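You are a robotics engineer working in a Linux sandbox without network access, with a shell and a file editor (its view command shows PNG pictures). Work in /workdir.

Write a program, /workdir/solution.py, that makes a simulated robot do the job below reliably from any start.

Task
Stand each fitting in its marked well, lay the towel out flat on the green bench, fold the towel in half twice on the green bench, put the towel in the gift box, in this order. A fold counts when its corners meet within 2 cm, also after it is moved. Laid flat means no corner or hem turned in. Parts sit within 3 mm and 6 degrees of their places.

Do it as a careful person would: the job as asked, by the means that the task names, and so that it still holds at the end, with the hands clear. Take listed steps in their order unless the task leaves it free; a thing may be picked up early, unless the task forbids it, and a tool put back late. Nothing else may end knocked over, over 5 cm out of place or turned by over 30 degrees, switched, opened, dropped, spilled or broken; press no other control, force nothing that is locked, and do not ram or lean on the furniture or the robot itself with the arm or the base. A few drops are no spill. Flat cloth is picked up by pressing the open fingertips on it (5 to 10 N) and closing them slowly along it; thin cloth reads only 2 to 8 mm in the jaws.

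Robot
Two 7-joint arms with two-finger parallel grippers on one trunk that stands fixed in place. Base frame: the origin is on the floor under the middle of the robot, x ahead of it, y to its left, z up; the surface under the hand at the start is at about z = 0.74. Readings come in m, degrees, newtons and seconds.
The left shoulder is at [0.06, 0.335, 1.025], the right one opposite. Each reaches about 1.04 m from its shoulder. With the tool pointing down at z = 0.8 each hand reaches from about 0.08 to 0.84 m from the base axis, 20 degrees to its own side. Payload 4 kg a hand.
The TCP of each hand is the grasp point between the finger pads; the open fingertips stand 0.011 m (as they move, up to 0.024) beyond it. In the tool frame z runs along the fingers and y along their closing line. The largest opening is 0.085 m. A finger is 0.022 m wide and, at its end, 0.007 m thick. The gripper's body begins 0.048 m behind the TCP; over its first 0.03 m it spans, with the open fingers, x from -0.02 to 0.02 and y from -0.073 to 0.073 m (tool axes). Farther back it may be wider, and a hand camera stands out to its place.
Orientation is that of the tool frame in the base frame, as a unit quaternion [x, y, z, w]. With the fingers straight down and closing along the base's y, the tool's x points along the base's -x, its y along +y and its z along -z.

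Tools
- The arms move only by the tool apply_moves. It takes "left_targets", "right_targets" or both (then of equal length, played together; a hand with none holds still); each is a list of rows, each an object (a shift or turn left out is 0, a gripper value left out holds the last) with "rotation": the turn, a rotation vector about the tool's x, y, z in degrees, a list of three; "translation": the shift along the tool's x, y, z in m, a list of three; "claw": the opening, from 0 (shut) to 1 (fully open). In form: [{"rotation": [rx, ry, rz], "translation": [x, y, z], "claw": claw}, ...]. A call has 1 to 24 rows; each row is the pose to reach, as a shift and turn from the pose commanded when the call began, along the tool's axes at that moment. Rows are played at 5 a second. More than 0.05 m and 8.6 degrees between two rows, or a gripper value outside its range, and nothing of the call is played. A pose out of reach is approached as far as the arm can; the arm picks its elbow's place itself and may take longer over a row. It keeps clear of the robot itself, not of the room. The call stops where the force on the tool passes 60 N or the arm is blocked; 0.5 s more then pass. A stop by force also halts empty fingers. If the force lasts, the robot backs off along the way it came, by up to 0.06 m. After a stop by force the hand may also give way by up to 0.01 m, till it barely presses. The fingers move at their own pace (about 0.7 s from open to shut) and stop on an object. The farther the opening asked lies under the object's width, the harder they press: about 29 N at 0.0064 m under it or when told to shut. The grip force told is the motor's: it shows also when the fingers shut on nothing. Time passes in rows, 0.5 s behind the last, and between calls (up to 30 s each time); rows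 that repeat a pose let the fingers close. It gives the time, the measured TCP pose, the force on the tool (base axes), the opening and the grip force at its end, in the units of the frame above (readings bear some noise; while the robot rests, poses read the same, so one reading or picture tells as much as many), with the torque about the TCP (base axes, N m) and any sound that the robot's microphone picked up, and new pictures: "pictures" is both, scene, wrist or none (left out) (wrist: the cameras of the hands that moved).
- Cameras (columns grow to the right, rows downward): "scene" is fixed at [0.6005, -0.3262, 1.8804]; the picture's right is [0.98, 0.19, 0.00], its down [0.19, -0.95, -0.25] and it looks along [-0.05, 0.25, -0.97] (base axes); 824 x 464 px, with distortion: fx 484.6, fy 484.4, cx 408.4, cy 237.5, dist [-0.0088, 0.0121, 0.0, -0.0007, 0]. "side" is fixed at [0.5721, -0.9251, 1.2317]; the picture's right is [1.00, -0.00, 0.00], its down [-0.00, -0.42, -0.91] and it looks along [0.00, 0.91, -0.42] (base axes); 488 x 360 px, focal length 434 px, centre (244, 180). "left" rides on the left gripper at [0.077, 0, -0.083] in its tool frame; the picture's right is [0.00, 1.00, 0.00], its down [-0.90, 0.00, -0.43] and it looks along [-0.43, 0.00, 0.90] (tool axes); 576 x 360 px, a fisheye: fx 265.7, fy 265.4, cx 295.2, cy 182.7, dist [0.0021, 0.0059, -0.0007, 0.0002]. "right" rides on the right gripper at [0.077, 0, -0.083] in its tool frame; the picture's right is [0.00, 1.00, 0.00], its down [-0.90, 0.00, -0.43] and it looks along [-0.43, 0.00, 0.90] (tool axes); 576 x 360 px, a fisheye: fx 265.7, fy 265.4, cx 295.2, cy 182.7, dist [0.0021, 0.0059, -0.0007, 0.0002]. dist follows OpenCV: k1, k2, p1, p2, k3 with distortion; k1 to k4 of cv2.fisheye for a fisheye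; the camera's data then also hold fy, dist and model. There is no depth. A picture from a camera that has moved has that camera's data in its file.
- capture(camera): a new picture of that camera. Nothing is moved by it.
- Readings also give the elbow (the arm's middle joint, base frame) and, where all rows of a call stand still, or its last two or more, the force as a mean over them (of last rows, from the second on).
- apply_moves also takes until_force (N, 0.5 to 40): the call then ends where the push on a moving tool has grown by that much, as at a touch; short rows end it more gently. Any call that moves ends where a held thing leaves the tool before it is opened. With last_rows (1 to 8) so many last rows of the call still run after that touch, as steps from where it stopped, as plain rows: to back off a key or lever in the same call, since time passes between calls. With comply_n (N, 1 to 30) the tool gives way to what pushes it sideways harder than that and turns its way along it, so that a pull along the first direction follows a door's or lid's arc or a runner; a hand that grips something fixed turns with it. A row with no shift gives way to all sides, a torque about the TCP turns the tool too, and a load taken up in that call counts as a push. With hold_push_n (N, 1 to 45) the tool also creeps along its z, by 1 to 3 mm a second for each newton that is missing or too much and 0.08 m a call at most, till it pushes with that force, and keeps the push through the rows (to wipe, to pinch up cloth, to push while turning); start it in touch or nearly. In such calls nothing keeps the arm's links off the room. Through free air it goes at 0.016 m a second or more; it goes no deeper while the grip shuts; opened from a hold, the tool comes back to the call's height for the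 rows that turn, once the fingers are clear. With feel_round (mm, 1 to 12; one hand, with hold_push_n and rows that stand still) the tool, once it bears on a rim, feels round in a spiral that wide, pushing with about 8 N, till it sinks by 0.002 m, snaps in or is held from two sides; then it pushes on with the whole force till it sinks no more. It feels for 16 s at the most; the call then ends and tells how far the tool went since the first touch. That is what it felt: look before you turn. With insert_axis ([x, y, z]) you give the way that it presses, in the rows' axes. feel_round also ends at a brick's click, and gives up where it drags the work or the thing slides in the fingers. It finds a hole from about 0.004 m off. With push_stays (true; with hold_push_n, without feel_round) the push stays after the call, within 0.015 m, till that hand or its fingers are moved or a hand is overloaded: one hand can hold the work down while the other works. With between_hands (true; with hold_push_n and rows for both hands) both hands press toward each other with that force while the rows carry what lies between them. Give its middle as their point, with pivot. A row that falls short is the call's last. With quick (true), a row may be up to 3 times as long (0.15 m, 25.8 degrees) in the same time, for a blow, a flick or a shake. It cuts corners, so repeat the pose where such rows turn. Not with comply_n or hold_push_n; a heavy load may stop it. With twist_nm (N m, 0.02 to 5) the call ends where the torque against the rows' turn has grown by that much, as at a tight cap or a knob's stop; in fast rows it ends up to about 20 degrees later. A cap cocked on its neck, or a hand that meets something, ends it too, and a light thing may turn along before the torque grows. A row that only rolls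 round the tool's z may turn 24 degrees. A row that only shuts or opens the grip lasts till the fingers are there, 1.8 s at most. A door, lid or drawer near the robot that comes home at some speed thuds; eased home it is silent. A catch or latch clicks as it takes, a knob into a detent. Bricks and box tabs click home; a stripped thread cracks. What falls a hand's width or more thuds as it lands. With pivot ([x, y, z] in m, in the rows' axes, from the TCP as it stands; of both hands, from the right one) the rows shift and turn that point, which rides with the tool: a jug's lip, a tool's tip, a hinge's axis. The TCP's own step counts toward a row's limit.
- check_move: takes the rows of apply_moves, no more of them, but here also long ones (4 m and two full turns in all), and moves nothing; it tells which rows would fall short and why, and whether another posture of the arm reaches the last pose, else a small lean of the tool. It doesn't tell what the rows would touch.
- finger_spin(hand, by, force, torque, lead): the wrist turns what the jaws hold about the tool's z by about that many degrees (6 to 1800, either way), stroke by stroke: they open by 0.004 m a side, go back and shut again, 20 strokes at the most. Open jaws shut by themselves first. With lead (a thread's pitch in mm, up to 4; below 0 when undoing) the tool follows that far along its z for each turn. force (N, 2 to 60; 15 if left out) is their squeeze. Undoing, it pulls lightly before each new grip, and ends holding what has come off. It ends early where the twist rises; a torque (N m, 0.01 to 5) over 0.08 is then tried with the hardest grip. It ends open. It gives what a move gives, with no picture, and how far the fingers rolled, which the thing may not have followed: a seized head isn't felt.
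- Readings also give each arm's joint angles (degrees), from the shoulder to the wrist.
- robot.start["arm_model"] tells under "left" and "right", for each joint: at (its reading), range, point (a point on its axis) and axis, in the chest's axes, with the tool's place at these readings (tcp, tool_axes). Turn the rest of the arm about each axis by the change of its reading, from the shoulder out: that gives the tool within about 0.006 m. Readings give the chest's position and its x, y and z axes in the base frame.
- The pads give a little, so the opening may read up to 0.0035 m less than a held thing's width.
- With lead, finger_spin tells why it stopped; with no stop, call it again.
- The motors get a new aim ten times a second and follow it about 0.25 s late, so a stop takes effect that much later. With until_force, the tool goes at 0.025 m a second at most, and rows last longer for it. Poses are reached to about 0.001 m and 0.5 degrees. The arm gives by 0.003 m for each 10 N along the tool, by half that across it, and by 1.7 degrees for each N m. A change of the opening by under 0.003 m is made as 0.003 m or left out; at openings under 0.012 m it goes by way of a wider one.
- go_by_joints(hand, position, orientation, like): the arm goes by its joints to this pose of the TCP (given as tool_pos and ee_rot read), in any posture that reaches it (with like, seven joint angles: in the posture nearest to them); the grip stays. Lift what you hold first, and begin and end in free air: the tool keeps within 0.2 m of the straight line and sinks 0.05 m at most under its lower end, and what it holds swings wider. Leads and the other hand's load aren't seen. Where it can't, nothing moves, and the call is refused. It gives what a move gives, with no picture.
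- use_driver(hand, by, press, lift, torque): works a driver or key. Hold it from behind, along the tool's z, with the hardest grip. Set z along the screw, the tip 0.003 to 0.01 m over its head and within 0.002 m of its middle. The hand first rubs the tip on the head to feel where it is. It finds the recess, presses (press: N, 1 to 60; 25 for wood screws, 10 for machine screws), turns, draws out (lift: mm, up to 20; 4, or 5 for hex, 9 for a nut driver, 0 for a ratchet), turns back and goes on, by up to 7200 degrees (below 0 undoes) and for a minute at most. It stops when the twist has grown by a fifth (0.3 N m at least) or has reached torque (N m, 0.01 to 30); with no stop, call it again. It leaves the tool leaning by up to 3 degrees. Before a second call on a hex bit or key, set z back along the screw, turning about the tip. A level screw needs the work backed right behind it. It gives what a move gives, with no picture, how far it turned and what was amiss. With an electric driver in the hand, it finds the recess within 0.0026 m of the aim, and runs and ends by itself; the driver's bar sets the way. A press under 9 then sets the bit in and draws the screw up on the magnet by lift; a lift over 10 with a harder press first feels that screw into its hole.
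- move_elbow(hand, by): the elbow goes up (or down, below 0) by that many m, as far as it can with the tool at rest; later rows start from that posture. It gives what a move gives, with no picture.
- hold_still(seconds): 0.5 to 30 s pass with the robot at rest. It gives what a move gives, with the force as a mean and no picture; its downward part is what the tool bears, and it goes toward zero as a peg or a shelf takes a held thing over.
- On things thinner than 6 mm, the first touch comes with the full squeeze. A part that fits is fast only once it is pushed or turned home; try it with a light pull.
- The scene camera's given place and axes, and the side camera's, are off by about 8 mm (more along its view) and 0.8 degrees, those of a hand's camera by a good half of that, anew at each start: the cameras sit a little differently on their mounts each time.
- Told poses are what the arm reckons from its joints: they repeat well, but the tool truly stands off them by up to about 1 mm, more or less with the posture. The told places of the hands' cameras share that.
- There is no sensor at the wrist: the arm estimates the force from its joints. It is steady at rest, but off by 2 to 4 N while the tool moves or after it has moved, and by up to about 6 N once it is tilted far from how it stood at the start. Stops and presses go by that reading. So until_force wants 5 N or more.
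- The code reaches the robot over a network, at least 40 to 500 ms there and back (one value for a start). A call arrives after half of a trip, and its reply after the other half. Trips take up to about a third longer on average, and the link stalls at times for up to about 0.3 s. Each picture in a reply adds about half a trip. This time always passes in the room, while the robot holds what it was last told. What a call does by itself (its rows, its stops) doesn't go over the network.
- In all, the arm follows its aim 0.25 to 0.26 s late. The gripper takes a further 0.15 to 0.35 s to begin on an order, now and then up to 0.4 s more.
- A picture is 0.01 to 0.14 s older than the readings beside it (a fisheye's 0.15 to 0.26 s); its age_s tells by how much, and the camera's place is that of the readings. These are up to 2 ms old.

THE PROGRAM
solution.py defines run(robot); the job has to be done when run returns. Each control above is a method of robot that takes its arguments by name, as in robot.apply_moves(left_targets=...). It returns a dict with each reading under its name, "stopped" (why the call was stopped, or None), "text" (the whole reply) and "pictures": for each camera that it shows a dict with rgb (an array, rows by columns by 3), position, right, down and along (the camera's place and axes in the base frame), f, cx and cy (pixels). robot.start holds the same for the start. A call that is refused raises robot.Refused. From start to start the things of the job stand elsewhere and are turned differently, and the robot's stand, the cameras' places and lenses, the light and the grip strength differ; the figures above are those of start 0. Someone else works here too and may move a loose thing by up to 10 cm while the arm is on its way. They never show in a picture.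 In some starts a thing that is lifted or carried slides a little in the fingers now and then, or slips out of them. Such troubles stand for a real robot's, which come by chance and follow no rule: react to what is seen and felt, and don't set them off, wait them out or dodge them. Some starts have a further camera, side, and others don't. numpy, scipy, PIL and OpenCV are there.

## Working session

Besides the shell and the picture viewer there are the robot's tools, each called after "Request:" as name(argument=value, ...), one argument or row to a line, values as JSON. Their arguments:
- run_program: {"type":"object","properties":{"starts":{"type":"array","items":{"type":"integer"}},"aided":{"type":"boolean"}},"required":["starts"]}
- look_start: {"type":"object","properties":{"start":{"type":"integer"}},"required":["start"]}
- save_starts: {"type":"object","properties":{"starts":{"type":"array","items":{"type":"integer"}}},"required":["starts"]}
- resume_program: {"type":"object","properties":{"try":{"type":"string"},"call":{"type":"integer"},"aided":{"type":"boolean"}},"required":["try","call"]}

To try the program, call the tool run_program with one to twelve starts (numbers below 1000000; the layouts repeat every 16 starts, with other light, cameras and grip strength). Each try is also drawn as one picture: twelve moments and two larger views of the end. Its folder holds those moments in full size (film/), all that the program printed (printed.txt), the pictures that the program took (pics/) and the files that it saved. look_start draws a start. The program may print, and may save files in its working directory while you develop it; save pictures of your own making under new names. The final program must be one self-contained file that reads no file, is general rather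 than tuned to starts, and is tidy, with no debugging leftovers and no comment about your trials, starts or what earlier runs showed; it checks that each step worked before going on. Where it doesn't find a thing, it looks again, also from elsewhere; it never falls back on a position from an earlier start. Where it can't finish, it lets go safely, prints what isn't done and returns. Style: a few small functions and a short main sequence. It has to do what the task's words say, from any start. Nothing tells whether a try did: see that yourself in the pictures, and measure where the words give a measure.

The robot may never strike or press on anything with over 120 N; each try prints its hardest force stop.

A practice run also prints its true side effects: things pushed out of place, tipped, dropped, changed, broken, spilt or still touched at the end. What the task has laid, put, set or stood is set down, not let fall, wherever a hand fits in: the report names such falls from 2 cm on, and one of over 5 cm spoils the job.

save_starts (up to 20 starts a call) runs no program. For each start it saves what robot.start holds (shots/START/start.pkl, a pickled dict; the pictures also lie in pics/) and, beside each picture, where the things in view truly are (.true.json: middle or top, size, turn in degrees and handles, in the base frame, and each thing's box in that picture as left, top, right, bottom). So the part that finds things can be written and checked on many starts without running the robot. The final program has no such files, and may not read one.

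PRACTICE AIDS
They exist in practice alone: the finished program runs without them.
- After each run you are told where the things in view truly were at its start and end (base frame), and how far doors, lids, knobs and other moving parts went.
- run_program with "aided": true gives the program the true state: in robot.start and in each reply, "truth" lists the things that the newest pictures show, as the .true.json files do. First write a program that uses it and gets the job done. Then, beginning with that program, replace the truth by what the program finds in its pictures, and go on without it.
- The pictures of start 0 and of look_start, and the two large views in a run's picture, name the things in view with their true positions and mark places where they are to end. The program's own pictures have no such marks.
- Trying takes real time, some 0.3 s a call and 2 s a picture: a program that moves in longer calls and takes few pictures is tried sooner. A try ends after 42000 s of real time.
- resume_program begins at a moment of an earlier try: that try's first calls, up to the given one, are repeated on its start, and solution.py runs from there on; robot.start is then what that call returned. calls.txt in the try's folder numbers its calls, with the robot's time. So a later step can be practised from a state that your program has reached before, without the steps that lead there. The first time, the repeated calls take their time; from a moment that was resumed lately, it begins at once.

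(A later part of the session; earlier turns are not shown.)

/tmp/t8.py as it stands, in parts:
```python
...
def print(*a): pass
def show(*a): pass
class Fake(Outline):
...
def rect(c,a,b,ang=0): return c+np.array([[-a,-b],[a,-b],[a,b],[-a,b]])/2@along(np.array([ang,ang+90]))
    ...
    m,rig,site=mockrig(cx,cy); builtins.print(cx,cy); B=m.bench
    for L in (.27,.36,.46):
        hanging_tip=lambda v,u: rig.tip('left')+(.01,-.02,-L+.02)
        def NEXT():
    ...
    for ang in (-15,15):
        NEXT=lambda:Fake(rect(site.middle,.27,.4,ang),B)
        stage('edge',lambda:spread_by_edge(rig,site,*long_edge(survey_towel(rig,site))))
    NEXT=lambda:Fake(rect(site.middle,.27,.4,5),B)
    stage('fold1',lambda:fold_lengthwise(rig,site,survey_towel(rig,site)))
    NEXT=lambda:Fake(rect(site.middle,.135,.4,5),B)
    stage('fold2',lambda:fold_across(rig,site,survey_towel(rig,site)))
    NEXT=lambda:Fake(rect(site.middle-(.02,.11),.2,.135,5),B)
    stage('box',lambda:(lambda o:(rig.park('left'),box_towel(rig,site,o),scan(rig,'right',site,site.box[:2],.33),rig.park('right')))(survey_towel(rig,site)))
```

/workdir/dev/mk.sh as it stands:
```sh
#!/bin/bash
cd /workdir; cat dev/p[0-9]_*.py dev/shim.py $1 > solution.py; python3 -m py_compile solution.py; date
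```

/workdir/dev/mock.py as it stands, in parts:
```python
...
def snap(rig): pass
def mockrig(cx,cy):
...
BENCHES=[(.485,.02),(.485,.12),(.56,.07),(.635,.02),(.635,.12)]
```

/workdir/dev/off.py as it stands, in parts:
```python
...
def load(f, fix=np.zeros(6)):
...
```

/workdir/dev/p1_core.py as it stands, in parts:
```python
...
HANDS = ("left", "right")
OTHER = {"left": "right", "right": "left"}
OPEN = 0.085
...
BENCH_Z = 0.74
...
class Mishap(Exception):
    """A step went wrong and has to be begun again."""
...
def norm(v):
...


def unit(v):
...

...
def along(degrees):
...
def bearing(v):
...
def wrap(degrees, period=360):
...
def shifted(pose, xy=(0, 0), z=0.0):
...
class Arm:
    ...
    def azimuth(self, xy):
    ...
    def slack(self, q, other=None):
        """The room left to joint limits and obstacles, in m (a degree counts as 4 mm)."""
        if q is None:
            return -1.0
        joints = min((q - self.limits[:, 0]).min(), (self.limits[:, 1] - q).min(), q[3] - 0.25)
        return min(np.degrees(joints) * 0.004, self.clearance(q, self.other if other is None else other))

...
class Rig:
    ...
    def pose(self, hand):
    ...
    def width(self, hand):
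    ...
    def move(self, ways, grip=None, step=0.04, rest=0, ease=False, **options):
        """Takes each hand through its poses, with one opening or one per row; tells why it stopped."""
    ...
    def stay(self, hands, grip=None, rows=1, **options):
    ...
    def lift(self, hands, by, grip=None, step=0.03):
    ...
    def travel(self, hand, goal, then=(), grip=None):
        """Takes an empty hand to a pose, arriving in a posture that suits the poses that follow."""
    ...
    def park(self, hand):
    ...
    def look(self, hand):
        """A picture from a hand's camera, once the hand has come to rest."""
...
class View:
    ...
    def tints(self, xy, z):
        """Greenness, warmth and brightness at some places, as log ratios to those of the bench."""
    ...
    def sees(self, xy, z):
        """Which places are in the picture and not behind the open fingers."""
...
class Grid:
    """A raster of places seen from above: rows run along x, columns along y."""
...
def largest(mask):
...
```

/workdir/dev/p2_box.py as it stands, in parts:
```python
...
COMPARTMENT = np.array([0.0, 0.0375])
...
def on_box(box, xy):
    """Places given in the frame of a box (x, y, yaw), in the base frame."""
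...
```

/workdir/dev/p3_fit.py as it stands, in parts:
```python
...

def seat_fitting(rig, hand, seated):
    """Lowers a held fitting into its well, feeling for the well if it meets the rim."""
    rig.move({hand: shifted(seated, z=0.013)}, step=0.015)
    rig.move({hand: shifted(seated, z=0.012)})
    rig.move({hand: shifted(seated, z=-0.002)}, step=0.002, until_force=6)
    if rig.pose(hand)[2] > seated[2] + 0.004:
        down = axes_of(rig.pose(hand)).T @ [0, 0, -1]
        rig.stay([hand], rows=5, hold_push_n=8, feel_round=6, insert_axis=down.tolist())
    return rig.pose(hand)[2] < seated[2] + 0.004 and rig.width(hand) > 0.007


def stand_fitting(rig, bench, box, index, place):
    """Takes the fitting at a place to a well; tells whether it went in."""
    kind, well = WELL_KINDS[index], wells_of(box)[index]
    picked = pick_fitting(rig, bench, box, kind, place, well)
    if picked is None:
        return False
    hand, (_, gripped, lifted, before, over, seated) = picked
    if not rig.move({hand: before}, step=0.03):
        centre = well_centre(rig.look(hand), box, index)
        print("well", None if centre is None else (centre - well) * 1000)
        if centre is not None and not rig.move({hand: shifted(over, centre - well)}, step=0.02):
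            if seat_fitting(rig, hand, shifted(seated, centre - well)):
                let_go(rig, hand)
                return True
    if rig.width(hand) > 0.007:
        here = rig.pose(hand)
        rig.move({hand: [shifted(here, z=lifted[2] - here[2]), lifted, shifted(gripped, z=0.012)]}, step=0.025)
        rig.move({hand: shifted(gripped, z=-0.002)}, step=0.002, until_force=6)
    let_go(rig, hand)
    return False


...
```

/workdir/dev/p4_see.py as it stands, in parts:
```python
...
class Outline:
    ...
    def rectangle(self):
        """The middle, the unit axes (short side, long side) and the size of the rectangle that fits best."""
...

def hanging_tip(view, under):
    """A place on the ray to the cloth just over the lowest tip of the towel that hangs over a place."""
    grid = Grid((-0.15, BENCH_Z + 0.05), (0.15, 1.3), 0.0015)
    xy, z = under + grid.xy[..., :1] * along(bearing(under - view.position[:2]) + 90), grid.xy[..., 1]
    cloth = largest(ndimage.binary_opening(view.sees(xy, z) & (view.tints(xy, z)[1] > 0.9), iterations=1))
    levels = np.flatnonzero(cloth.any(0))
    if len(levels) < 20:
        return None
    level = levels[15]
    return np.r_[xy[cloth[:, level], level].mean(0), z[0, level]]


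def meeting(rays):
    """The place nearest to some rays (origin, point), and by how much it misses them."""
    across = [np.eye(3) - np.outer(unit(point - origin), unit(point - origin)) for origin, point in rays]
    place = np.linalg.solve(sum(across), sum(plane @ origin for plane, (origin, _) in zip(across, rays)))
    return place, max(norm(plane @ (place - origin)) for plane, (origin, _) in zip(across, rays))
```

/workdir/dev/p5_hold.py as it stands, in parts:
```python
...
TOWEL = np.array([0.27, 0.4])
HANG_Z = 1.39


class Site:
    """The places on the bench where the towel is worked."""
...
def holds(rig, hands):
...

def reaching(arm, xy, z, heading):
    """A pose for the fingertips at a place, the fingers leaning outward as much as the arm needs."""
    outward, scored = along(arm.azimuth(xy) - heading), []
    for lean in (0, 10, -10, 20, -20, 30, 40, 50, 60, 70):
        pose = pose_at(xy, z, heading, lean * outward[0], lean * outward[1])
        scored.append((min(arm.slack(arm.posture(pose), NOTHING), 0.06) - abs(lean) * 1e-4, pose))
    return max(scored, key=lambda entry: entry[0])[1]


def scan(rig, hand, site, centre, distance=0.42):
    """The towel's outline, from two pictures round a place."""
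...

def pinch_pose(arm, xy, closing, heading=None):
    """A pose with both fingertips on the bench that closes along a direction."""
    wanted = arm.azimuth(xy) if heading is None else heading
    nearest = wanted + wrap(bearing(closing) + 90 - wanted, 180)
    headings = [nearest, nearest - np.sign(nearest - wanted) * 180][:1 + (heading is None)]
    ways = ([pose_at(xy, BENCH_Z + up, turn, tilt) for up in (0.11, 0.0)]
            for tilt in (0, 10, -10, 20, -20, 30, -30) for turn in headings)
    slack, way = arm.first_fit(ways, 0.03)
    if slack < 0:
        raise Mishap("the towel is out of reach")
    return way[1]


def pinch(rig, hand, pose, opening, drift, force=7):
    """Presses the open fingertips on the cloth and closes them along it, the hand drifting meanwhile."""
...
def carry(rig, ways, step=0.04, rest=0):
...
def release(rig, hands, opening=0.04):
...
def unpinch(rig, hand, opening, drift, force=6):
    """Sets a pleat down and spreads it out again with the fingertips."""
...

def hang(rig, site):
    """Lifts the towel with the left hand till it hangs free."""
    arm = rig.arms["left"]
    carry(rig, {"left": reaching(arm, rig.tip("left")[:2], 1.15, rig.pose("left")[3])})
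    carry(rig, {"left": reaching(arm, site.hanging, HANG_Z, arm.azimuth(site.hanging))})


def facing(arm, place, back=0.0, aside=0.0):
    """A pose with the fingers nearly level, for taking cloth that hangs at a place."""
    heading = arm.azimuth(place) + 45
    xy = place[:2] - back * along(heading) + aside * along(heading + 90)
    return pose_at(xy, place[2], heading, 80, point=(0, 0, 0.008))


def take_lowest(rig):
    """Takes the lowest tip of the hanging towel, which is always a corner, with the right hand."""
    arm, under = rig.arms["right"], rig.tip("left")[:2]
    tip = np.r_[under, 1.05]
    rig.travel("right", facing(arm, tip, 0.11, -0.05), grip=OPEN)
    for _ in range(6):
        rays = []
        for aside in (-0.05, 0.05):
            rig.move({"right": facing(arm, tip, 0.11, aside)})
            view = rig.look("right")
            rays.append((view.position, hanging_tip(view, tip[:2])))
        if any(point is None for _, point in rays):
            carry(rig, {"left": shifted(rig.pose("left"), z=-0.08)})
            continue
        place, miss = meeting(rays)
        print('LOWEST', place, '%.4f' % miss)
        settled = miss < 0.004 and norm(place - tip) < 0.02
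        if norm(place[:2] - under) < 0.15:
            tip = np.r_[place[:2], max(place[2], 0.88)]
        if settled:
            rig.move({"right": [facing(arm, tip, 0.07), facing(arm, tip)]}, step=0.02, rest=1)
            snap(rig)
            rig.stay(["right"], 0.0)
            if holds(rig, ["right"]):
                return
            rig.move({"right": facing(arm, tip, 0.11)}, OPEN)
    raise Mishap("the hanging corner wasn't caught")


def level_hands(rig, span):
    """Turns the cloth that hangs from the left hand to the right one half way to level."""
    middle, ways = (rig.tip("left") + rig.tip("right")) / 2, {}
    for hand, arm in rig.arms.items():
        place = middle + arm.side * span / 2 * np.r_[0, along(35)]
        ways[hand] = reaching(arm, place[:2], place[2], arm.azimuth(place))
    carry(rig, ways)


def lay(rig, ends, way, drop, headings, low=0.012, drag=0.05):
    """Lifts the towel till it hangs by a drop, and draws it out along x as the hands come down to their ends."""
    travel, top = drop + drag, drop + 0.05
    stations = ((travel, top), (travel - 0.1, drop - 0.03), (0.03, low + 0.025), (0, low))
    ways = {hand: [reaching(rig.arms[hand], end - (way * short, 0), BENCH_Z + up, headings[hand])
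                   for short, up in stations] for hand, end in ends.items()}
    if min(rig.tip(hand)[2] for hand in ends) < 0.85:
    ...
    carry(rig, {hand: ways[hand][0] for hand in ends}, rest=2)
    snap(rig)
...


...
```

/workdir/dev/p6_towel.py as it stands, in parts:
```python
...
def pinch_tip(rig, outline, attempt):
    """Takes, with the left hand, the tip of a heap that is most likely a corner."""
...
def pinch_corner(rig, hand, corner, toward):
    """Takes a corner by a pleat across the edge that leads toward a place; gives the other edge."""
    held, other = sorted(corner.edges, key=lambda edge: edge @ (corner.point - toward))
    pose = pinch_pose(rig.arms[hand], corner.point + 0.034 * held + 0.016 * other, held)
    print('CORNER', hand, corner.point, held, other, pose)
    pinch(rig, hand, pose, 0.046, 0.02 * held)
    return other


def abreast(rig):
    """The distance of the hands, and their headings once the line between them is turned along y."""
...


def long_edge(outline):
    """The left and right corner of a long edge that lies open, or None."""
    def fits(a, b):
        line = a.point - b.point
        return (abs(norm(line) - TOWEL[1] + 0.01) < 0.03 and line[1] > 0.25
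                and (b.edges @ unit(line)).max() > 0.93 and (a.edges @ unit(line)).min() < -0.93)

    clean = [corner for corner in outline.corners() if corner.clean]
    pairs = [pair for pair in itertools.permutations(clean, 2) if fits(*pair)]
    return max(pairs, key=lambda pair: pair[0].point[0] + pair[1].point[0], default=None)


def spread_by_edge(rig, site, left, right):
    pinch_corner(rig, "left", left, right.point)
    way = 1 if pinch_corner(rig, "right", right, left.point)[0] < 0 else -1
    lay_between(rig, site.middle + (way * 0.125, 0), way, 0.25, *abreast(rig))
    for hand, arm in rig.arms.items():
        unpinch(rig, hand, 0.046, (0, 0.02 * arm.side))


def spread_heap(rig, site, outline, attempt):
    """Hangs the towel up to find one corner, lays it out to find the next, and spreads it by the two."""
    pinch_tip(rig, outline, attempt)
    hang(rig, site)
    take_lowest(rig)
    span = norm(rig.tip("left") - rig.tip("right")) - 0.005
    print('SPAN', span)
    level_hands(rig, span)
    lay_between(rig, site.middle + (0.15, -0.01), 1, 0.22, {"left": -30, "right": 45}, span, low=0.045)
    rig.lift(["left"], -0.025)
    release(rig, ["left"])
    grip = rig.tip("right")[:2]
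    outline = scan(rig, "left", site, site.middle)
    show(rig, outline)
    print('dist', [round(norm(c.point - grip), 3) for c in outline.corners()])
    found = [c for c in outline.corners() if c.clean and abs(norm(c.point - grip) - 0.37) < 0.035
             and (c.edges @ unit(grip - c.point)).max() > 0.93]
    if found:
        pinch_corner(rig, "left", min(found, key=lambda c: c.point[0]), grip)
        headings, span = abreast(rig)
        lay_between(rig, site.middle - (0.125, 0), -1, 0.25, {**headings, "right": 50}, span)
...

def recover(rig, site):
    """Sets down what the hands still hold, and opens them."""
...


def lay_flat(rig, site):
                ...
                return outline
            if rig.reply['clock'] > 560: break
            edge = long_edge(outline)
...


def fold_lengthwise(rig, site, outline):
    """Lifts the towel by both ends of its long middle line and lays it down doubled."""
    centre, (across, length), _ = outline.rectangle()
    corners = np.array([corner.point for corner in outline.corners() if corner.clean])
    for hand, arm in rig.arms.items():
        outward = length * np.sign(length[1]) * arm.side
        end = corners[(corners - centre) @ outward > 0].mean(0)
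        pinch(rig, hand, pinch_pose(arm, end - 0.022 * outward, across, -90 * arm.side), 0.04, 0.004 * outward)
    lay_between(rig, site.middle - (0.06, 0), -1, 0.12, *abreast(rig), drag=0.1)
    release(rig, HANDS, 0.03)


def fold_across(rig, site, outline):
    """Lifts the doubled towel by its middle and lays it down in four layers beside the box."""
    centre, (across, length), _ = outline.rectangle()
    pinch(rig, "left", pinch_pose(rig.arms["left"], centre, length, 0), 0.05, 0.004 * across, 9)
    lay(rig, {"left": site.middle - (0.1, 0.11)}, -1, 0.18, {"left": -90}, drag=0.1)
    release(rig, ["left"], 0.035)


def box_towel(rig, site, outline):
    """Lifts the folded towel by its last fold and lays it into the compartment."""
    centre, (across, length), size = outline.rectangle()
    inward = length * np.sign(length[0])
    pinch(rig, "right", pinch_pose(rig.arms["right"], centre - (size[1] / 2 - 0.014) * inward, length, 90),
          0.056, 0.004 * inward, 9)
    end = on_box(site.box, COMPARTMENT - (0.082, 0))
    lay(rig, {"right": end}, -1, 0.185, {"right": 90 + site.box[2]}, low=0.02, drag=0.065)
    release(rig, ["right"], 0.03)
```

View /tmp/b.png

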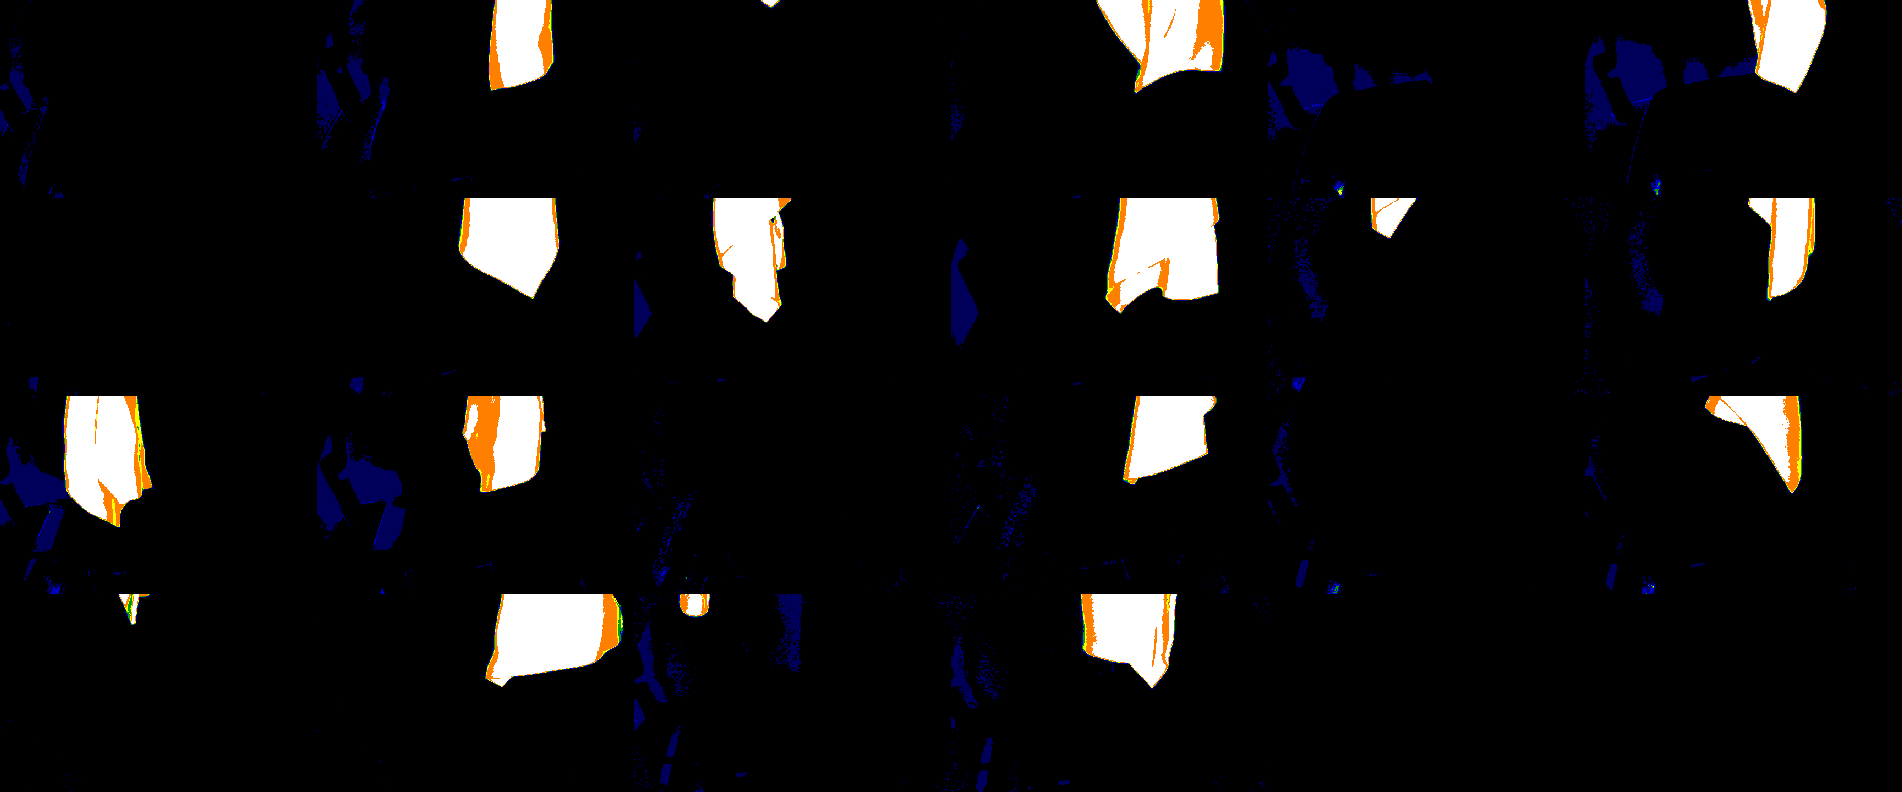

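```bash
cd /workdir/dev
python3 - <<'E'
def sub(f,a,b,n=1):
    s=open(f).read(); assert a in s,(f,a); open(f,'w').write(s.replace(a,b))
def cut(f,a,b,new):
    s=open(f).read(); i=s.index(a); j=s.index(b,i) if b else len(s); open(f,'w').write(s[:i]+new+s[j:])
sub('p1_core.py','q[3] - 0.25)','(q[3] - 0.25) / 2)')
cut('p4_see.py','def hanging_tip','def meeting','''def hanging_tips(view, under):
    """Rays (origin, point) to the low tips of the towel that hangs over a place."""
    grid = Grid((-0.2, BENCH_Z + 0.05), (0.2, 1.3), 0.0015)
    xy, z = under + grid.xy[..., :1] * along(bearing(under - view.position[:2]) + 90), grid.xy[..., 1]
    cloth = largest(ndimage.binary_opening(view.sees(xy, z) & (view.tints(xy, z)[1] > 0.42)))
    if cloth.any(0).sum() < 25:
        return []
    hem = np.where(cloth.any(1), cloth.argmax(1), len(z[0]))
    lows, count = ndimage.label((hem <= ndimage.minimum_filter1d(hem, 31) + 1) & (hem < hem.min() + 40))
    columns = [int(np.flatnonzero(lows == label).mean()) for label in range(1, count + 1)]
    return [(view.position, np.r_[xy[column, 0], z[0, hem[column]]]) for column in columns]


''')
sub('p5_hold.py','''def reaching(arm, xy, z, heading):''','''def reaching(arm, xy, z, heading, tilt=0.0):''')
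sub('p5_hold.py','heading, lean * outward[0], lean','heading, tilt + lean * outward[0], lean')
sub('p5_hold.py','abs(lean) * 1e-4','abs(lean) * 5e-4')
sub('p5_hold.py','def pinch_pose(arm, xy, closing, heading=None):','def pinch_pose(arm, xy, closing, heading=None, tilts=(0, 10, -10, 20, -20, 30, -30)):')
sub('p5_hold.py','''for up in (0.11, 0.0)]
            for tilt in (0, 10, -10, 20, -20, 30, -30) for turn in headings)''','''for up in (0.11, 0.0)] for tilt in tilts for turn in headings)''')
cut('p5_hold.py','def hang(','def facing','''def hang(rig, site):
    """Lifts the towel with the left hand till it hangs free."""
    arm, heading = rig.arms["left"], rig.pose("left")[3]
    start, end = np.r_[rig.tip("left")[:2], 1.05, heading], np.r_[site.hanging, HANG_Z, arm.azimuth(site.hanging)]
    carry(rig, {"left": [reaching(arm, way[:2], *way[2:]) for way in np.linspace(start, end, 4)]})


''')
cut('p5_hold.py','def take_lowest','def level_hands','''def find_lowest(rig, guess):
    """The lowest tip of the hanging towel from two sides, or None."""
    rays, under = [], rig.tip("left")[:2]
    for aside, up in ((-0.045, 0.0), (0.045, 0.03)):
        rig.move({"right": facing(rig.arms["right"], guess + (0, 0, up), 0.12, aside)})
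        rays.append(hanging_tips(rig.look("right"), guess[:2]))
    met = [meeting(pair) for pair in itertools.product(*rays)]
    print('LOWEST', [(p.round(3).tolist(), round(m * 1000)) for p, m in met])
    met = [(place[2] + 5 * miss, place) for place, miss in met if miss < 0.008 and norm(place[:2] - under) < 0.16]
    return min(met, key=lambda entry: entry[0])[1] if met else None


def take_lowest(rig):
    """Takes the lowest tip of the hanging towel, most likely a corner, with the right hand."""
    arm, guess = rig.arms["right"], np.r_[rig.tip("left")[:2], 1.03]
    rig.travel("right", facing(arm, guess, 0.12, -0.045), grip=OPEN)
    for attempt in range(6):
        tip = find_lowest(rig, guess)
        if tip is None or tip[2] > 1.08:
            if rig.tip("left")[2] > 1.2:
                carry(rig, {"left": shifted(rig.pose("left"), z=-0.08)})
            continue
        settled, guess = norm(tip - guess) < 0.02 or attempt > 3, np.r_[tip[:2], max(tip[2], 0.88)]
        if settled:
            rig.move({"right": [facing(arm, guess + (0, 0, 0.022), back) for back in (0.07, 0)]}, step=0.02, rest=1)
            snap(rig)
            rig.stay(["right"], 0.0)
            if holds(rig, ["right"]):
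                return
            rig.move({"right": facing(arm, guess, 0.12)}, OPEN)
    raise Mishap("the hanging corner wasn't caught")


''')
cut('p5_hold.py','def lay(',None,'''def lay(rig, ends, way, drop, headings, tilt=0.0, low=0.012, path=SKIM):
    """Lifts the towel till it hangs by a drop, and draws it out one way as the hands come down to their ends."""
    top = BENCH_Z + drop + 0.05

    def poses(hand):
        arm, here, heading = rig.arms[hand], rig.tip(hand), rig.pose(hand)[3]
        start = ends[hand] - drop * path[0, 0] * way
        shift = start - here[:2]
        middle = here[:2] + shift / 2
        if len(ends) > 1:
            apart = here[:2] - rig.tip(OTHER[hand])[:2] + ends[hand] - ends[OTHER[hand]]
            middle += unit(apart) * (norm(ends["left"] - ends["right"]) / 2 - norm(apart) / 4)
        there = [(here[:2], top, heading)] if min(rig.tip(held)[2] for held in ends) < 0.85 else []
        there += [(middle, (max(here[2], top) + top) / 2, (heading + headings[hand]) / 2), (start, top, headings[hand])]
        down = [(ends[hand] - drop * short * way, BENCH_Z + max(drop * up, low), headings[hand]) for short, up in path]
        return [[reaching(arm, *station, tilt) for station in leg] for leg in (there, down)]

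    ways = {hand: poses(hand) for hand in ends}
    carry(rig, {hand: ways[hand][0] for hand in ends}, rest=2)
    snap(rig)
    carry(rig, {hand: ways[hand][1] for hand in ends}, step=0.03)
    snap(rig)


def lay_between(rig, end, way, drop, span=None, headings=None, **options):
    """Lays the towel toward a bearing with both hands; they turn with the line between them."""
    line = (rig.tip("left") - rig.tip("right"))[:2]
    turn = wrap(way + 90 - bearing(line), 180) if way % 180 else wrap(90 - bearing(line))
    half = (span or norm(line)) / 2 * along(bearing(line) + turn)
    headings = {**{hand: rig.pose(hand)[3] + turn for hand in HANDS}, **(headings or {})}
    lay(rig, {"left": end + half, "right": end - half}, along(way), drop, headings, **options)
''')
sub('p5_hold.py','HANG_Z = 1.39\n','''HANG_Z = 1.39
SKIM = np.array([(1.45, 1.1), (1.0, 0.94), (0.6, 0.74), (0.28, 0.42), (0.08, 0.14), (0, 0)])
OVER_RIM = np.array([(1.35, 1.27), (0.81, 0.84), (0.16, 0.24), (0, 0)])
''')
sub('p6_towel.py','''corner.point + 0.034 * held + 0.016 * other, held)''','''corner.point + 0.025 * held + 0.016 * other, held)''')
sub('p6_towel.py','0.046, 0.02 * held)','0.034, 0.015 * held)')
cut('p6_towel.py','def abreast','def long_edge','')
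cut('p6_towel.py','def long_edge','def recover','''def long_edge(outline):
    """The left and right corner of a long edge that lies open, or None."""
    def fits(a, b):
        line = a.point - b.point
        return (abs(norm(line) - TOWEL[1] + 0.02) < 0.04 and line[1] > 0.25
                and (b.edges @ unit(line)).max() > 0.92 and (a.edges @ unit(line)).min() < -0.92)

    clean = [corner for corner in outline.corners() if corner.clean]
    pairs = [pair for pair in itertools.permutations(clean, 2) if fits(*pair) and outline.area > 0.6 * TOWEL.prod()]
    return max(pairs, key=lambda pair: norm(pair[0].point - pair[1].point), default=None)


def spread_by_edge(rig, site, left, right):
    pinch_corner(rig, "left", left, right.point)
    away = pinch_corner(rig, "right", right, left.point)[0] < 0
    span = min(norm(rig.tip("left") - rig.tip("right")) + 0.025, TOWEL[1] - 0.082)
    print('EDGE', away, norm(rig.tip("left") - rig.tip("right")), span)
    lay_between(rig, site.middle + (0.15 if away else -0.135, 0), 0 if away else 180, 0.25, span)
    for hand, arm in rig.arms.items():
        unpinch(rig, hand, 0.04, (0, 0.02 * arm.side))


def spread_by_neighbour(rig, site):
    """Takes the corner next to the right hand's with the left hand, if it lies open, and lays the towel by both."""
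    grip = rig.tip("right")[:2]
    outline = scan(rig, "left", site, site.middle)
    show(rig, outline)
    print('dist', [round(norm(c.point - grip), 3) for c in outline.corners()])
    found = [c for c in outline.corners() if c.clean and 0.295 < norm(c.point - grip) < 0.395
             and (c.edges @ unit(grip - c.point)).max() > 0.9]
    if found:
        pinch_corner(rig, "left", min(found, key=lambda c: c.point[0]), grip)
        lay_between(rig, site.middle - (0.135, 0), 180, 0.25, headings={"right": 50})
        unpinch(rig, "left", 0.04, (0, 0.02))


def spread_heap(rig, site, outline, attempt):
    """Hangs the towel up to find one corner, lays it out to find the next, and spreads it by the two."""
    pinch_tip(rig, outline, attempt)
    hang(rig, site)
    take_lowest(rig)
    span = norm(rig.tip("left") - rig.tip("right")) - 0.005
    print('SPAN', span)
    if span < 0.24:
        rig.stay(["left"], OPEN)
        rig.lift(["left"], 0.04)
        rig.park("left")
        lay(rig, {"right": site.middle - (0.1, 0.19)}, along(-125), 0.33, {"right": 60})
    else:
        level_hands(rig, span)
        lay_between(rig, site.middle + (0.16, -0.01), 0, 0.23, span, {"left": -30, "right": 45}, low=0.04)
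        rig.lift(["left"], -0.025)
        release(rig, ["left"])
        spread_by_neighbour(rig, site)
    rig.lift(["right"], BENCH_Z + 0.012 - rig.tip("right")[2])
    release(rig, ["right"])


''')
cut('p6_towel.py','def fold_lengthwise',None,'''def fold_lengthwise(rig, site, outline):
    """Lifts the towel by both ends of its long middle line and lays it down doubled, along x beside the box."""
    centre, (across, length), _ = outline.rectangle()
    corners = np.array([corner.point for corner in outline.corners() if corner.clean])
    for hand, arm in rig.arms.items():
        outward = length * np.sign(length[1]) * arm.side
        end = corners[(corners - centre) @ outward > 0].mean(0) - 0.003 * across * np.sign(across[0])
        pinch(rig, hand, pinch_pose(arm, end - 0.022 * outward, across, -90 * arm.side), 0.04, 0.004 * outward)
    half = norm(rig.tip("left") - rig.tip("right")) / 2
    end = site.middle + (0.06, -0.17)
    lay(rig, {"left": end + (half, 0), "right": end - (half, 0)}, along(-90), 0.135, {"left": -180, "right": 0})
    release(rig, HANDS, 0.03)


def pinch_across(rig, outline, offset, opening):
    """Takes all layers of the folded towel at both sides, some way from its middle along x."""
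    centre, (across, length), size = outline.rectangle()
    for hand, arm in rig.arms.items():
        outward = across * np.sign(across[1]) * arm.side
        place = centre + offset * length * np.sign(length[0]) + (size[0] / 2 - 0.02) * outward
        pinch(rig, hand, pinch_pose(arm, place, length, 90 * arm.side, [SPLAY]), opening, 0.003 * outward, 9)


def fold_across(rig, site, outline):
    """Lifts the doubled towel by its middle and lays it down in four layers."""
    pinch_across(rig, outline, 0.003, 0.045)
    lay_between(rig, site.middle - (0.1, 0.11), 180, 0.195, tilt=SPLAY)
    release(rig, HANDS, 0.035)


def box_towel(rig, site, outline):
    """Lifts the folded towel by its last fold and lays it into the compartment."""
    pinch_across(rig, outline, 0.014 - outline.rectangle()[2][1] / 2, 0.056)
    lay_between(rig, on_box(site.box, COMPARTMENT - (0.082, 0)), 180, 0.185, tilt=SPLAY, low=0.02, path=OVER_RIM)
    release(rig, HANDS, 0.03)
''')
sub('p5_hold.py','HANG_Z = 1.39\n','HANG_Z = 1.39\nSPLAY = -10\n')
sub('p5_hold.py','''turn = wrap(way + 90 - bearing(line), 180) if way % 180 else wrap(90 - bearing(line))''','''turn = wrap(90 + wrap(way, 180) - bearing(line))''')
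s=open('/tmp/t8.py').read()
s=s.replace("hanging_tip=lambda v,u: rig.tip('left')+(.01,-.02,-L+.02)","hanging_tips=lambda v,u: [(v.position,rig.tip('left')+(.01,-.02,-L-.02))]").replace("(.27,.36,.46)","(.17,.27,.36,.46)").replace("rect(site.middle,.135,.4,5)","rect(site.middle+(.06,-.11),.4,.135,3)").replace("rig.park('left'),box_towel(rig,site,o),","box_towel(rig,site,o),rig.park('left'),")
s=s.replace("    NEXT=lambda:Fake(rect(site.middle,.27,.4,5),B)\n","    NEXT=lambda:Fake(rect(site.middle,.27,.4,5),B)\n").replace("NEXT=lambda:Fake(rect(site.middle,.27,.4,ang),B)","NEXT=lambda:Fake(rect(site.middle,.27,.4,ang)+np.array([[0,1],[0,0],[0,0],[0,-1]])*ang*.0007,B)")
open('/tmp/t8.py','w').write(s)
E
python3 /tmp/t8.py 2>&1 | cut -c1-170
```

```text
0.485 0.02
   heap0.17 t 63 0.052 travel<park
   heap0.27 t 98 0.028 unpinch<spread_by_neighbour
   heap0.36 t 98 0.046 travel<look_at
   heap0.46 t 99 0.024 lay<lay_between
   edge t 59 0.020 travel<pinch
   edge t 55 0.039 pinch<pinch_corner
  MISHAP fold1 a move would leave an arm no room ['fold_lengthwise', 'lay', 'carry', 'move']
   fold1 t 30 0.064 travel<look_at
   fold2 t 42 0.047 pinch<pinch_across
   box t 58 0.023 travel<look_at
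0.485 0.12
   heap0.17 t 67 0.019 lay<spread_heap
   heap0.27 t 98 0.042 unpinch<spread_by_neighbour
   heap0.36 t 100 0.042 unpinch<spread_by_neighbour
   heap0.46 t 101 0.024 lay<lay_between
   edge t 61 0.029 travel<pinch
   edge t 56 0.039 pinch<pinch_corner
  MISHAP fold1 a move would leave an arm no room ['fold_lengthwise', 'lay', 'carry', 'move']
   fold1 t 35 0.056 travel<pinch
   fold2 t 42 0.043 lift<release
   box t 63 0.028 travel<look_at
0.56 0.07
   heap0.17 t 63 0.046 lay<spread_heap
   heap0.27 t 95 0.032 unpinch<spread_by_neighbour
   heap0.36 t 96 0.048 unpinch<spread_by_neighbour
   heap0.46 t 95 0.024 lay<lay_between
    lay<lay_between -0.017 jump10 ('l', [-9, 17, -5, 104, 4, 12, -179]) ('r', [34, 40, 3, 53, -4, 59, -27])
    lay<lay_between -0.026 jump4 ('l', [-6, 17, -2, 106, 5, 7, -182]) ('r', [33, 40, 3, 53, -4, 57, -26])
    lay<lay_between -0.026 jump9 ('l', [-15, 34, -5, 126, 5, 30, -175]) ('r', [57, 43, 3, 98, -4, 39, -52])
    lay<lay_between 0.002 jump1 ('l', [-15, 34, -5, 127, 5, 30, -175]) ('r', [57, 43, 3, 99, -4, 38, -52])
    unpinch<spread_by_edge 0.001 jump1 ('l', [-15, 35, -4, 127, 6, 28, -175])
    unpinch<spread_by_edge 0.001 jump0 ('l', [-18, 36, -4, 126, 6, 29, -172])
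   edge t 56 -0.026 lay<lay_between
   edge t 55 0.028 travel<look_at
  MISHAP fold1 a move would leave an arm no room ['fold_lengthwise', 'lay', 'carry', 'move']
   fold1 t 30 0.068 pinch<fold_lengthwise
   fold2 t 41 0.047 pinch<pinch_across
   box t 57 0.040 lay<lay_between
0.635 0.02
   heap0.17 t 64 0.052 travel<park
   heap0.27 t 95 0.051 unpinch<spread_by_neighbour
   heap0.36 t 92 0.037 lift<unpinch
   heap0.46 t 99 0.023 lay<lay_between
   edge t 54 0.030 travel<pinch
   edge t 55 0.039 travel<pinch
  MISHAP fold1 a move would leave an arm no room ['fold_lengthwise', 'lay', 'carry', 'move']
   fold1 t 30 0.050 pinch<fold_lengthwise
   fold2 t 42 0.047 pinch<pinch_across
   box t 54 0.027 travel<look_at
0.635 0.12
  MISHAP heap0.17 a move would leave an arm no room ['spread_heap', 'lay', 'carry', 'move']
   heap0.17 t 58 0.038 recover<stage
   heap0.27 t 101 0.050 unpinch<spread_by_neighbour
   heap0.36 t 93 0.050 unpinch<spread_by_neighbour
   heap0.46 t 99 0.024 lay<lay_between
    lay<lay_between 0.009 jump10 ('l', [-9, 22, 0, 95, -1, 16, -173]) ('r', [33, 43, 0, 52, -3, 47, -25])
    lay<lay_between 0.002 jump4 ('l', [-7, 23, 2, 97, 0, 10, -175]) ('r', [32, 44, 0, 51, -4, 45, -24])
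    lay<lay_between 0.002 jump9 ('l', [-19, 32, -1, 127, 1, 21, -163]) ('r', [56, 49, 3, 83, -3, 48, -52])
   edge t 57 0.002 lay<lay_between
   edge t 56 0.039 travel<pinch
  MISHAP fold1 a move would leave an arm no room ['fold_lengthwise', 'lay', 'carry', 'move']
   fold1 t 31 0.068 pinch<fold_lengthwise
   fold2 t 42 0.047 pinch<pinch_across
   box t 58 0.047 pinch<pinch_across
```

```bash
cd /workdir/dev
cat > ed.py <<'E'
def sub(f,a,b):
    f='/workdir/dev/'+f; s=open(f).read(); assert a in s,(f,a); open(f,'w').write(s.replace(a,b))
def cut(f,a,b,new):
    f='/workdir/dev/'+f; s=open(f).read(); i=s.index(a); j=s.index(b,i) if b else len(s); open(f,'w').write(s[:i]+new+s[j:])
E
python3 - <<'E'
from ed import *
sub('p5_hold.py','for tilt in tilts for turn in headings)','for turn in headings for tilt in tilts)')
sub('p6_towel.py','''0.016 * other, held)''','''0.016 * other, held, 0)''')
sub('p6_towel.py','''site.middle - (0.1, 0.19)}, along(-125), 0.33''','''site.middle - (0.12, 0.2)}, along(-120), 0.3''')
E
cat > /tmp/t13.py <<'E'
__name__='x'
exec(open('/tmp/t8.py').read())
for name,h0,turn,tl,dx,dy in (('cw in',(-90,90),-90,0,.06,-.17),('cw70 in',(-90,90),-70,0,.06,-.17),('cw out',(90,90),-90,15,.06,-.17),('ccw in',(-90,90),90,0,.06,-.17),('ccw out',(-90,-90),90,15,.06,-.17),('ccw70 out',(-90,-90),70,10,.06,-.17),('ccw out0',(-90,-90),90,0,.06,-.17)):
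  out=[]
  for cx,cy in BENCHES:
    m,rig,site=mockrig(cx,cy); m.worst=(9,'')
    try:
        for (hand,arm),h in zip(rig.arms.items(),h0): pinch(rig,hand,pinch_pose(arm,site.middle+(0.02,arm.side*.178),along(0),h,[tl,tl+10]),.04,(0,0))
        e=site.middle+(dx,dy); half=.178*along(90+turn)
        w=along(turn) if turn<0 else -along(turn)
        lay(rig,{'left':e+half,'right':e-half},w,.135,{'left':h0[0]+turn,'right':h0[1]+turn},tl); release(rig,HANDS,.03); rig.park('right'); rig.park('left')
        out.append('%.3f'%m.worst[0])
    except Mishap as e: out.append('X'+traceback.extract_tb(e.__traceback__)[1].name+str(m.t)[:4])
  builtins.print(name,out)
E
python3 /tmp/t13.py | grep -v '^    '
```

```text
cw in ['Xlay33.1', 'Xlay33.1', 'Xlay33.1', 'Xlay33.1', 'Xlay33.1']
cw70 in ['0.052', 'Xlay33.1', '0.054', '0.052', 'Xlay33.1']
cw out ['Xlay33.5', 'Xlay35.5', 'Xlay35.5', '-0.032', '-0.044']
ccw in ['0.052', '0.058', '0.060', '0.047', '0.040']
ccw out ['Xpinch_pose9.79', 'Xpinch_pose9.79', 'Xpinch_pose9.79', 'Xpinch_pose9.79', 'Xpinch_pose9.79']
ccw70 out ['0.010', '0.000', '0.013', '0.013', '0.013']
ccw out0 ['0.038', '0.044', '0.061', '0.052', '0.060']
```

```bash
cd /workdir/dev
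python3 - <<'E'
from ed import *
sub('p6_towel.py','.mean(0) - 0.003 * across','.mean(0) + 0.004 * across')
sub('p6_towel.py','across, -90 * arm.side), 0.04','across, -90), 0.04')
cut('p6_towel.py','    half = norm(rig.tip("left") - rig.tip("right")) / 2','    release(rig, HANDS, 0.03)','''    lay_between(rig, site.middle + (0.05, -0.17), -90, 0.135, line=180)
''')
cut('p5_hold.py','def lay_between',None,'''def lay_between(rig, end, way, drop, span=None, headings=None, line=90, **options):
    """Lays the towel toward a bearing with both hands, the line from right to left turned to another."""
    apart = (rig.tip("left") - rig.tip("right"))[:2]
    half = (span or norm(apart)) / 2 * along(line)
    headings = {**{hand: rig.pose(hand)[3] + wrap(line - bearing(apart)) for hand in HANDS}, **(headings or {})}
    lay(rig, {"left": end + half, "right": end - half}, along(way), drop, headings, **options)
''')
cut('p3_fit.py','def seat_fitting','def stand_fitting(','''def seat_fitting(rig, hand, seated):
    """Lowers a held fitting into its well; tells whether it went all the way down."""
    rig.move({hand: shifted(seated, z=0.013)}, step=0.015)
    rig.move({hand: shifted(seated, z=0.012)})
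    rig.move({hand: shifted(seated, z=-0.002)}, step=0.002, until_force=6)
    return rig.pose(hand)[2] < seated[2] + 0.004 and rig.width(hand) > 0.007


''')
sub('p6_towel.py',"for attempt in range(6):","for attempt in range(8):")
sub('p6_towel.py',"> 560: break","> 620: break")
sub('e6.py',"""        rig.park('left')
        box_towel(rig, site, o)
""","""        box_towel(rig, site, o); rig.park('left')
""")
E
python3 /tmp/t8.py 2>&1 | cut -c1-170 | awk '/MISHAP/||/^    /||/^0/||$4<0.025'; cat > /tmp/t14.py <<'E'
exec(open('/workdir/dev/off.py').read())
for s in (1,2,3,4,5,7,10,13):
    d='/workdir/runs/007_start%d'%s; S=pickle.load(open(d+'/fit.pkl','rb')); LG=pickle.load(open(d+'/log.pkl','rb'))
    ns=[int(l.split()[0]) for l in open(d+'/log.txt') if 'look<take_lowest' in l]; out=[]
    for a,b in list(zip(ns[::2],ns[1::2]))[1::3]:
        T=[t for n,L in LG if n<=b for t in L.get('truth') or [] if t['name']=='towel'][-1]; C=np.array(T['own_corners']); under=np.array(dict(LG)[b]['left_tool_pos'][:2])
        rays=[hanging_tips(load(d+'/v/%03d_right.png'%n,S['fix']['right']),under) for n in (a,b)]
        met=[meeting(p) for p in itertools.product(*rays)]; met=[(p[2]+5*m,p) for p,m in met if m<.008 and norm(p[:2]-under)<.16]
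        if not met: out.append('none'); continue
        p=min(met,key=lambda e:e[0])[1]; out.append('%.0f/%.0f'%(norm(C-p).min()*1000,(p[2]-C[:,2].min())*1000))
    print(s,out)
E
python3 /tmp/t14.py
```

```text
0.485 0.02
   heap0.46 t 99 0.024 lay<lay_between
   fold1 t 46 0.021 lift<pinch
0.485 0.12
  MISHAP heap0.17 a move would leave an arm no room ['spread_heap', 'lay', 'carry', 'move']
   heap0.17 t 58 0.015 recover<stage
   heap0.46 t 99 0.024 lay<lay_between
0.56 0.07
   heap0.17 t 67 0.016 lay<spread_heap
   heap0.46 t 95 0.024 lay<lay_between
0.635 0.02
   heap0.46 t 98 0.023 lay<lay_between
0.635 0.12
   heap0.17 t 67 0.023 lay<spread_heap
   heap0.46 t 99 0.024 lay<lay_between
1 ['none', '106/-35', '1/-0', '48/22']
2 ['1/28', '1/29', 'none', '16/-6', '4/3', '3/2', '5/2']
3 ['85/-13', '89/-19', '5/8']
4 ['78/-11', 'none', '30/17', '3/2', '5/-2', '2/-1']
5 ['3/-1', '26/-10', '4/-1', '5/-1', '7/1', '8/-1']
7 ['4/4', '3/3', '9/4', '6/2', '2/-2', '1/-0', '3/-1', '101/-52', 'none', '2/0', '18/11', '19/11']
10 ['none', '0/0', '55/48', 'none', '64/17', '5/-3', '3/-1', '2/-0']
13 ['121/-58', '130/-58', '133/-54', '5/-3']
```

```bash
cd /workdir/dev
python3 - <<'E'
from ed import *
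sub('p6_towel.py','site.middle - (0.12, 0.2)}, along(-120), 0.3, {"right": 60})','site.middle - (0.135, 0.1)}, along(180), 0.26, {"right": 45})')
E
python3 /tmp/t8.py 2>&1 | grep 'MISHAP\|heap0.17'; ./mk.sh dev/e6.py
```

```text
   heap0.17 t 64 0.052 travel<park
   heap0.17 t 63 0.052 lift<release
   heap0.17 t 61 0.069 hang<spread_heap
   heap0.17 t 62 0.052 travel<park
   heap0.17 t 61 0.057 lift<release
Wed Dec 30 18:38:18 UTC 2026
```

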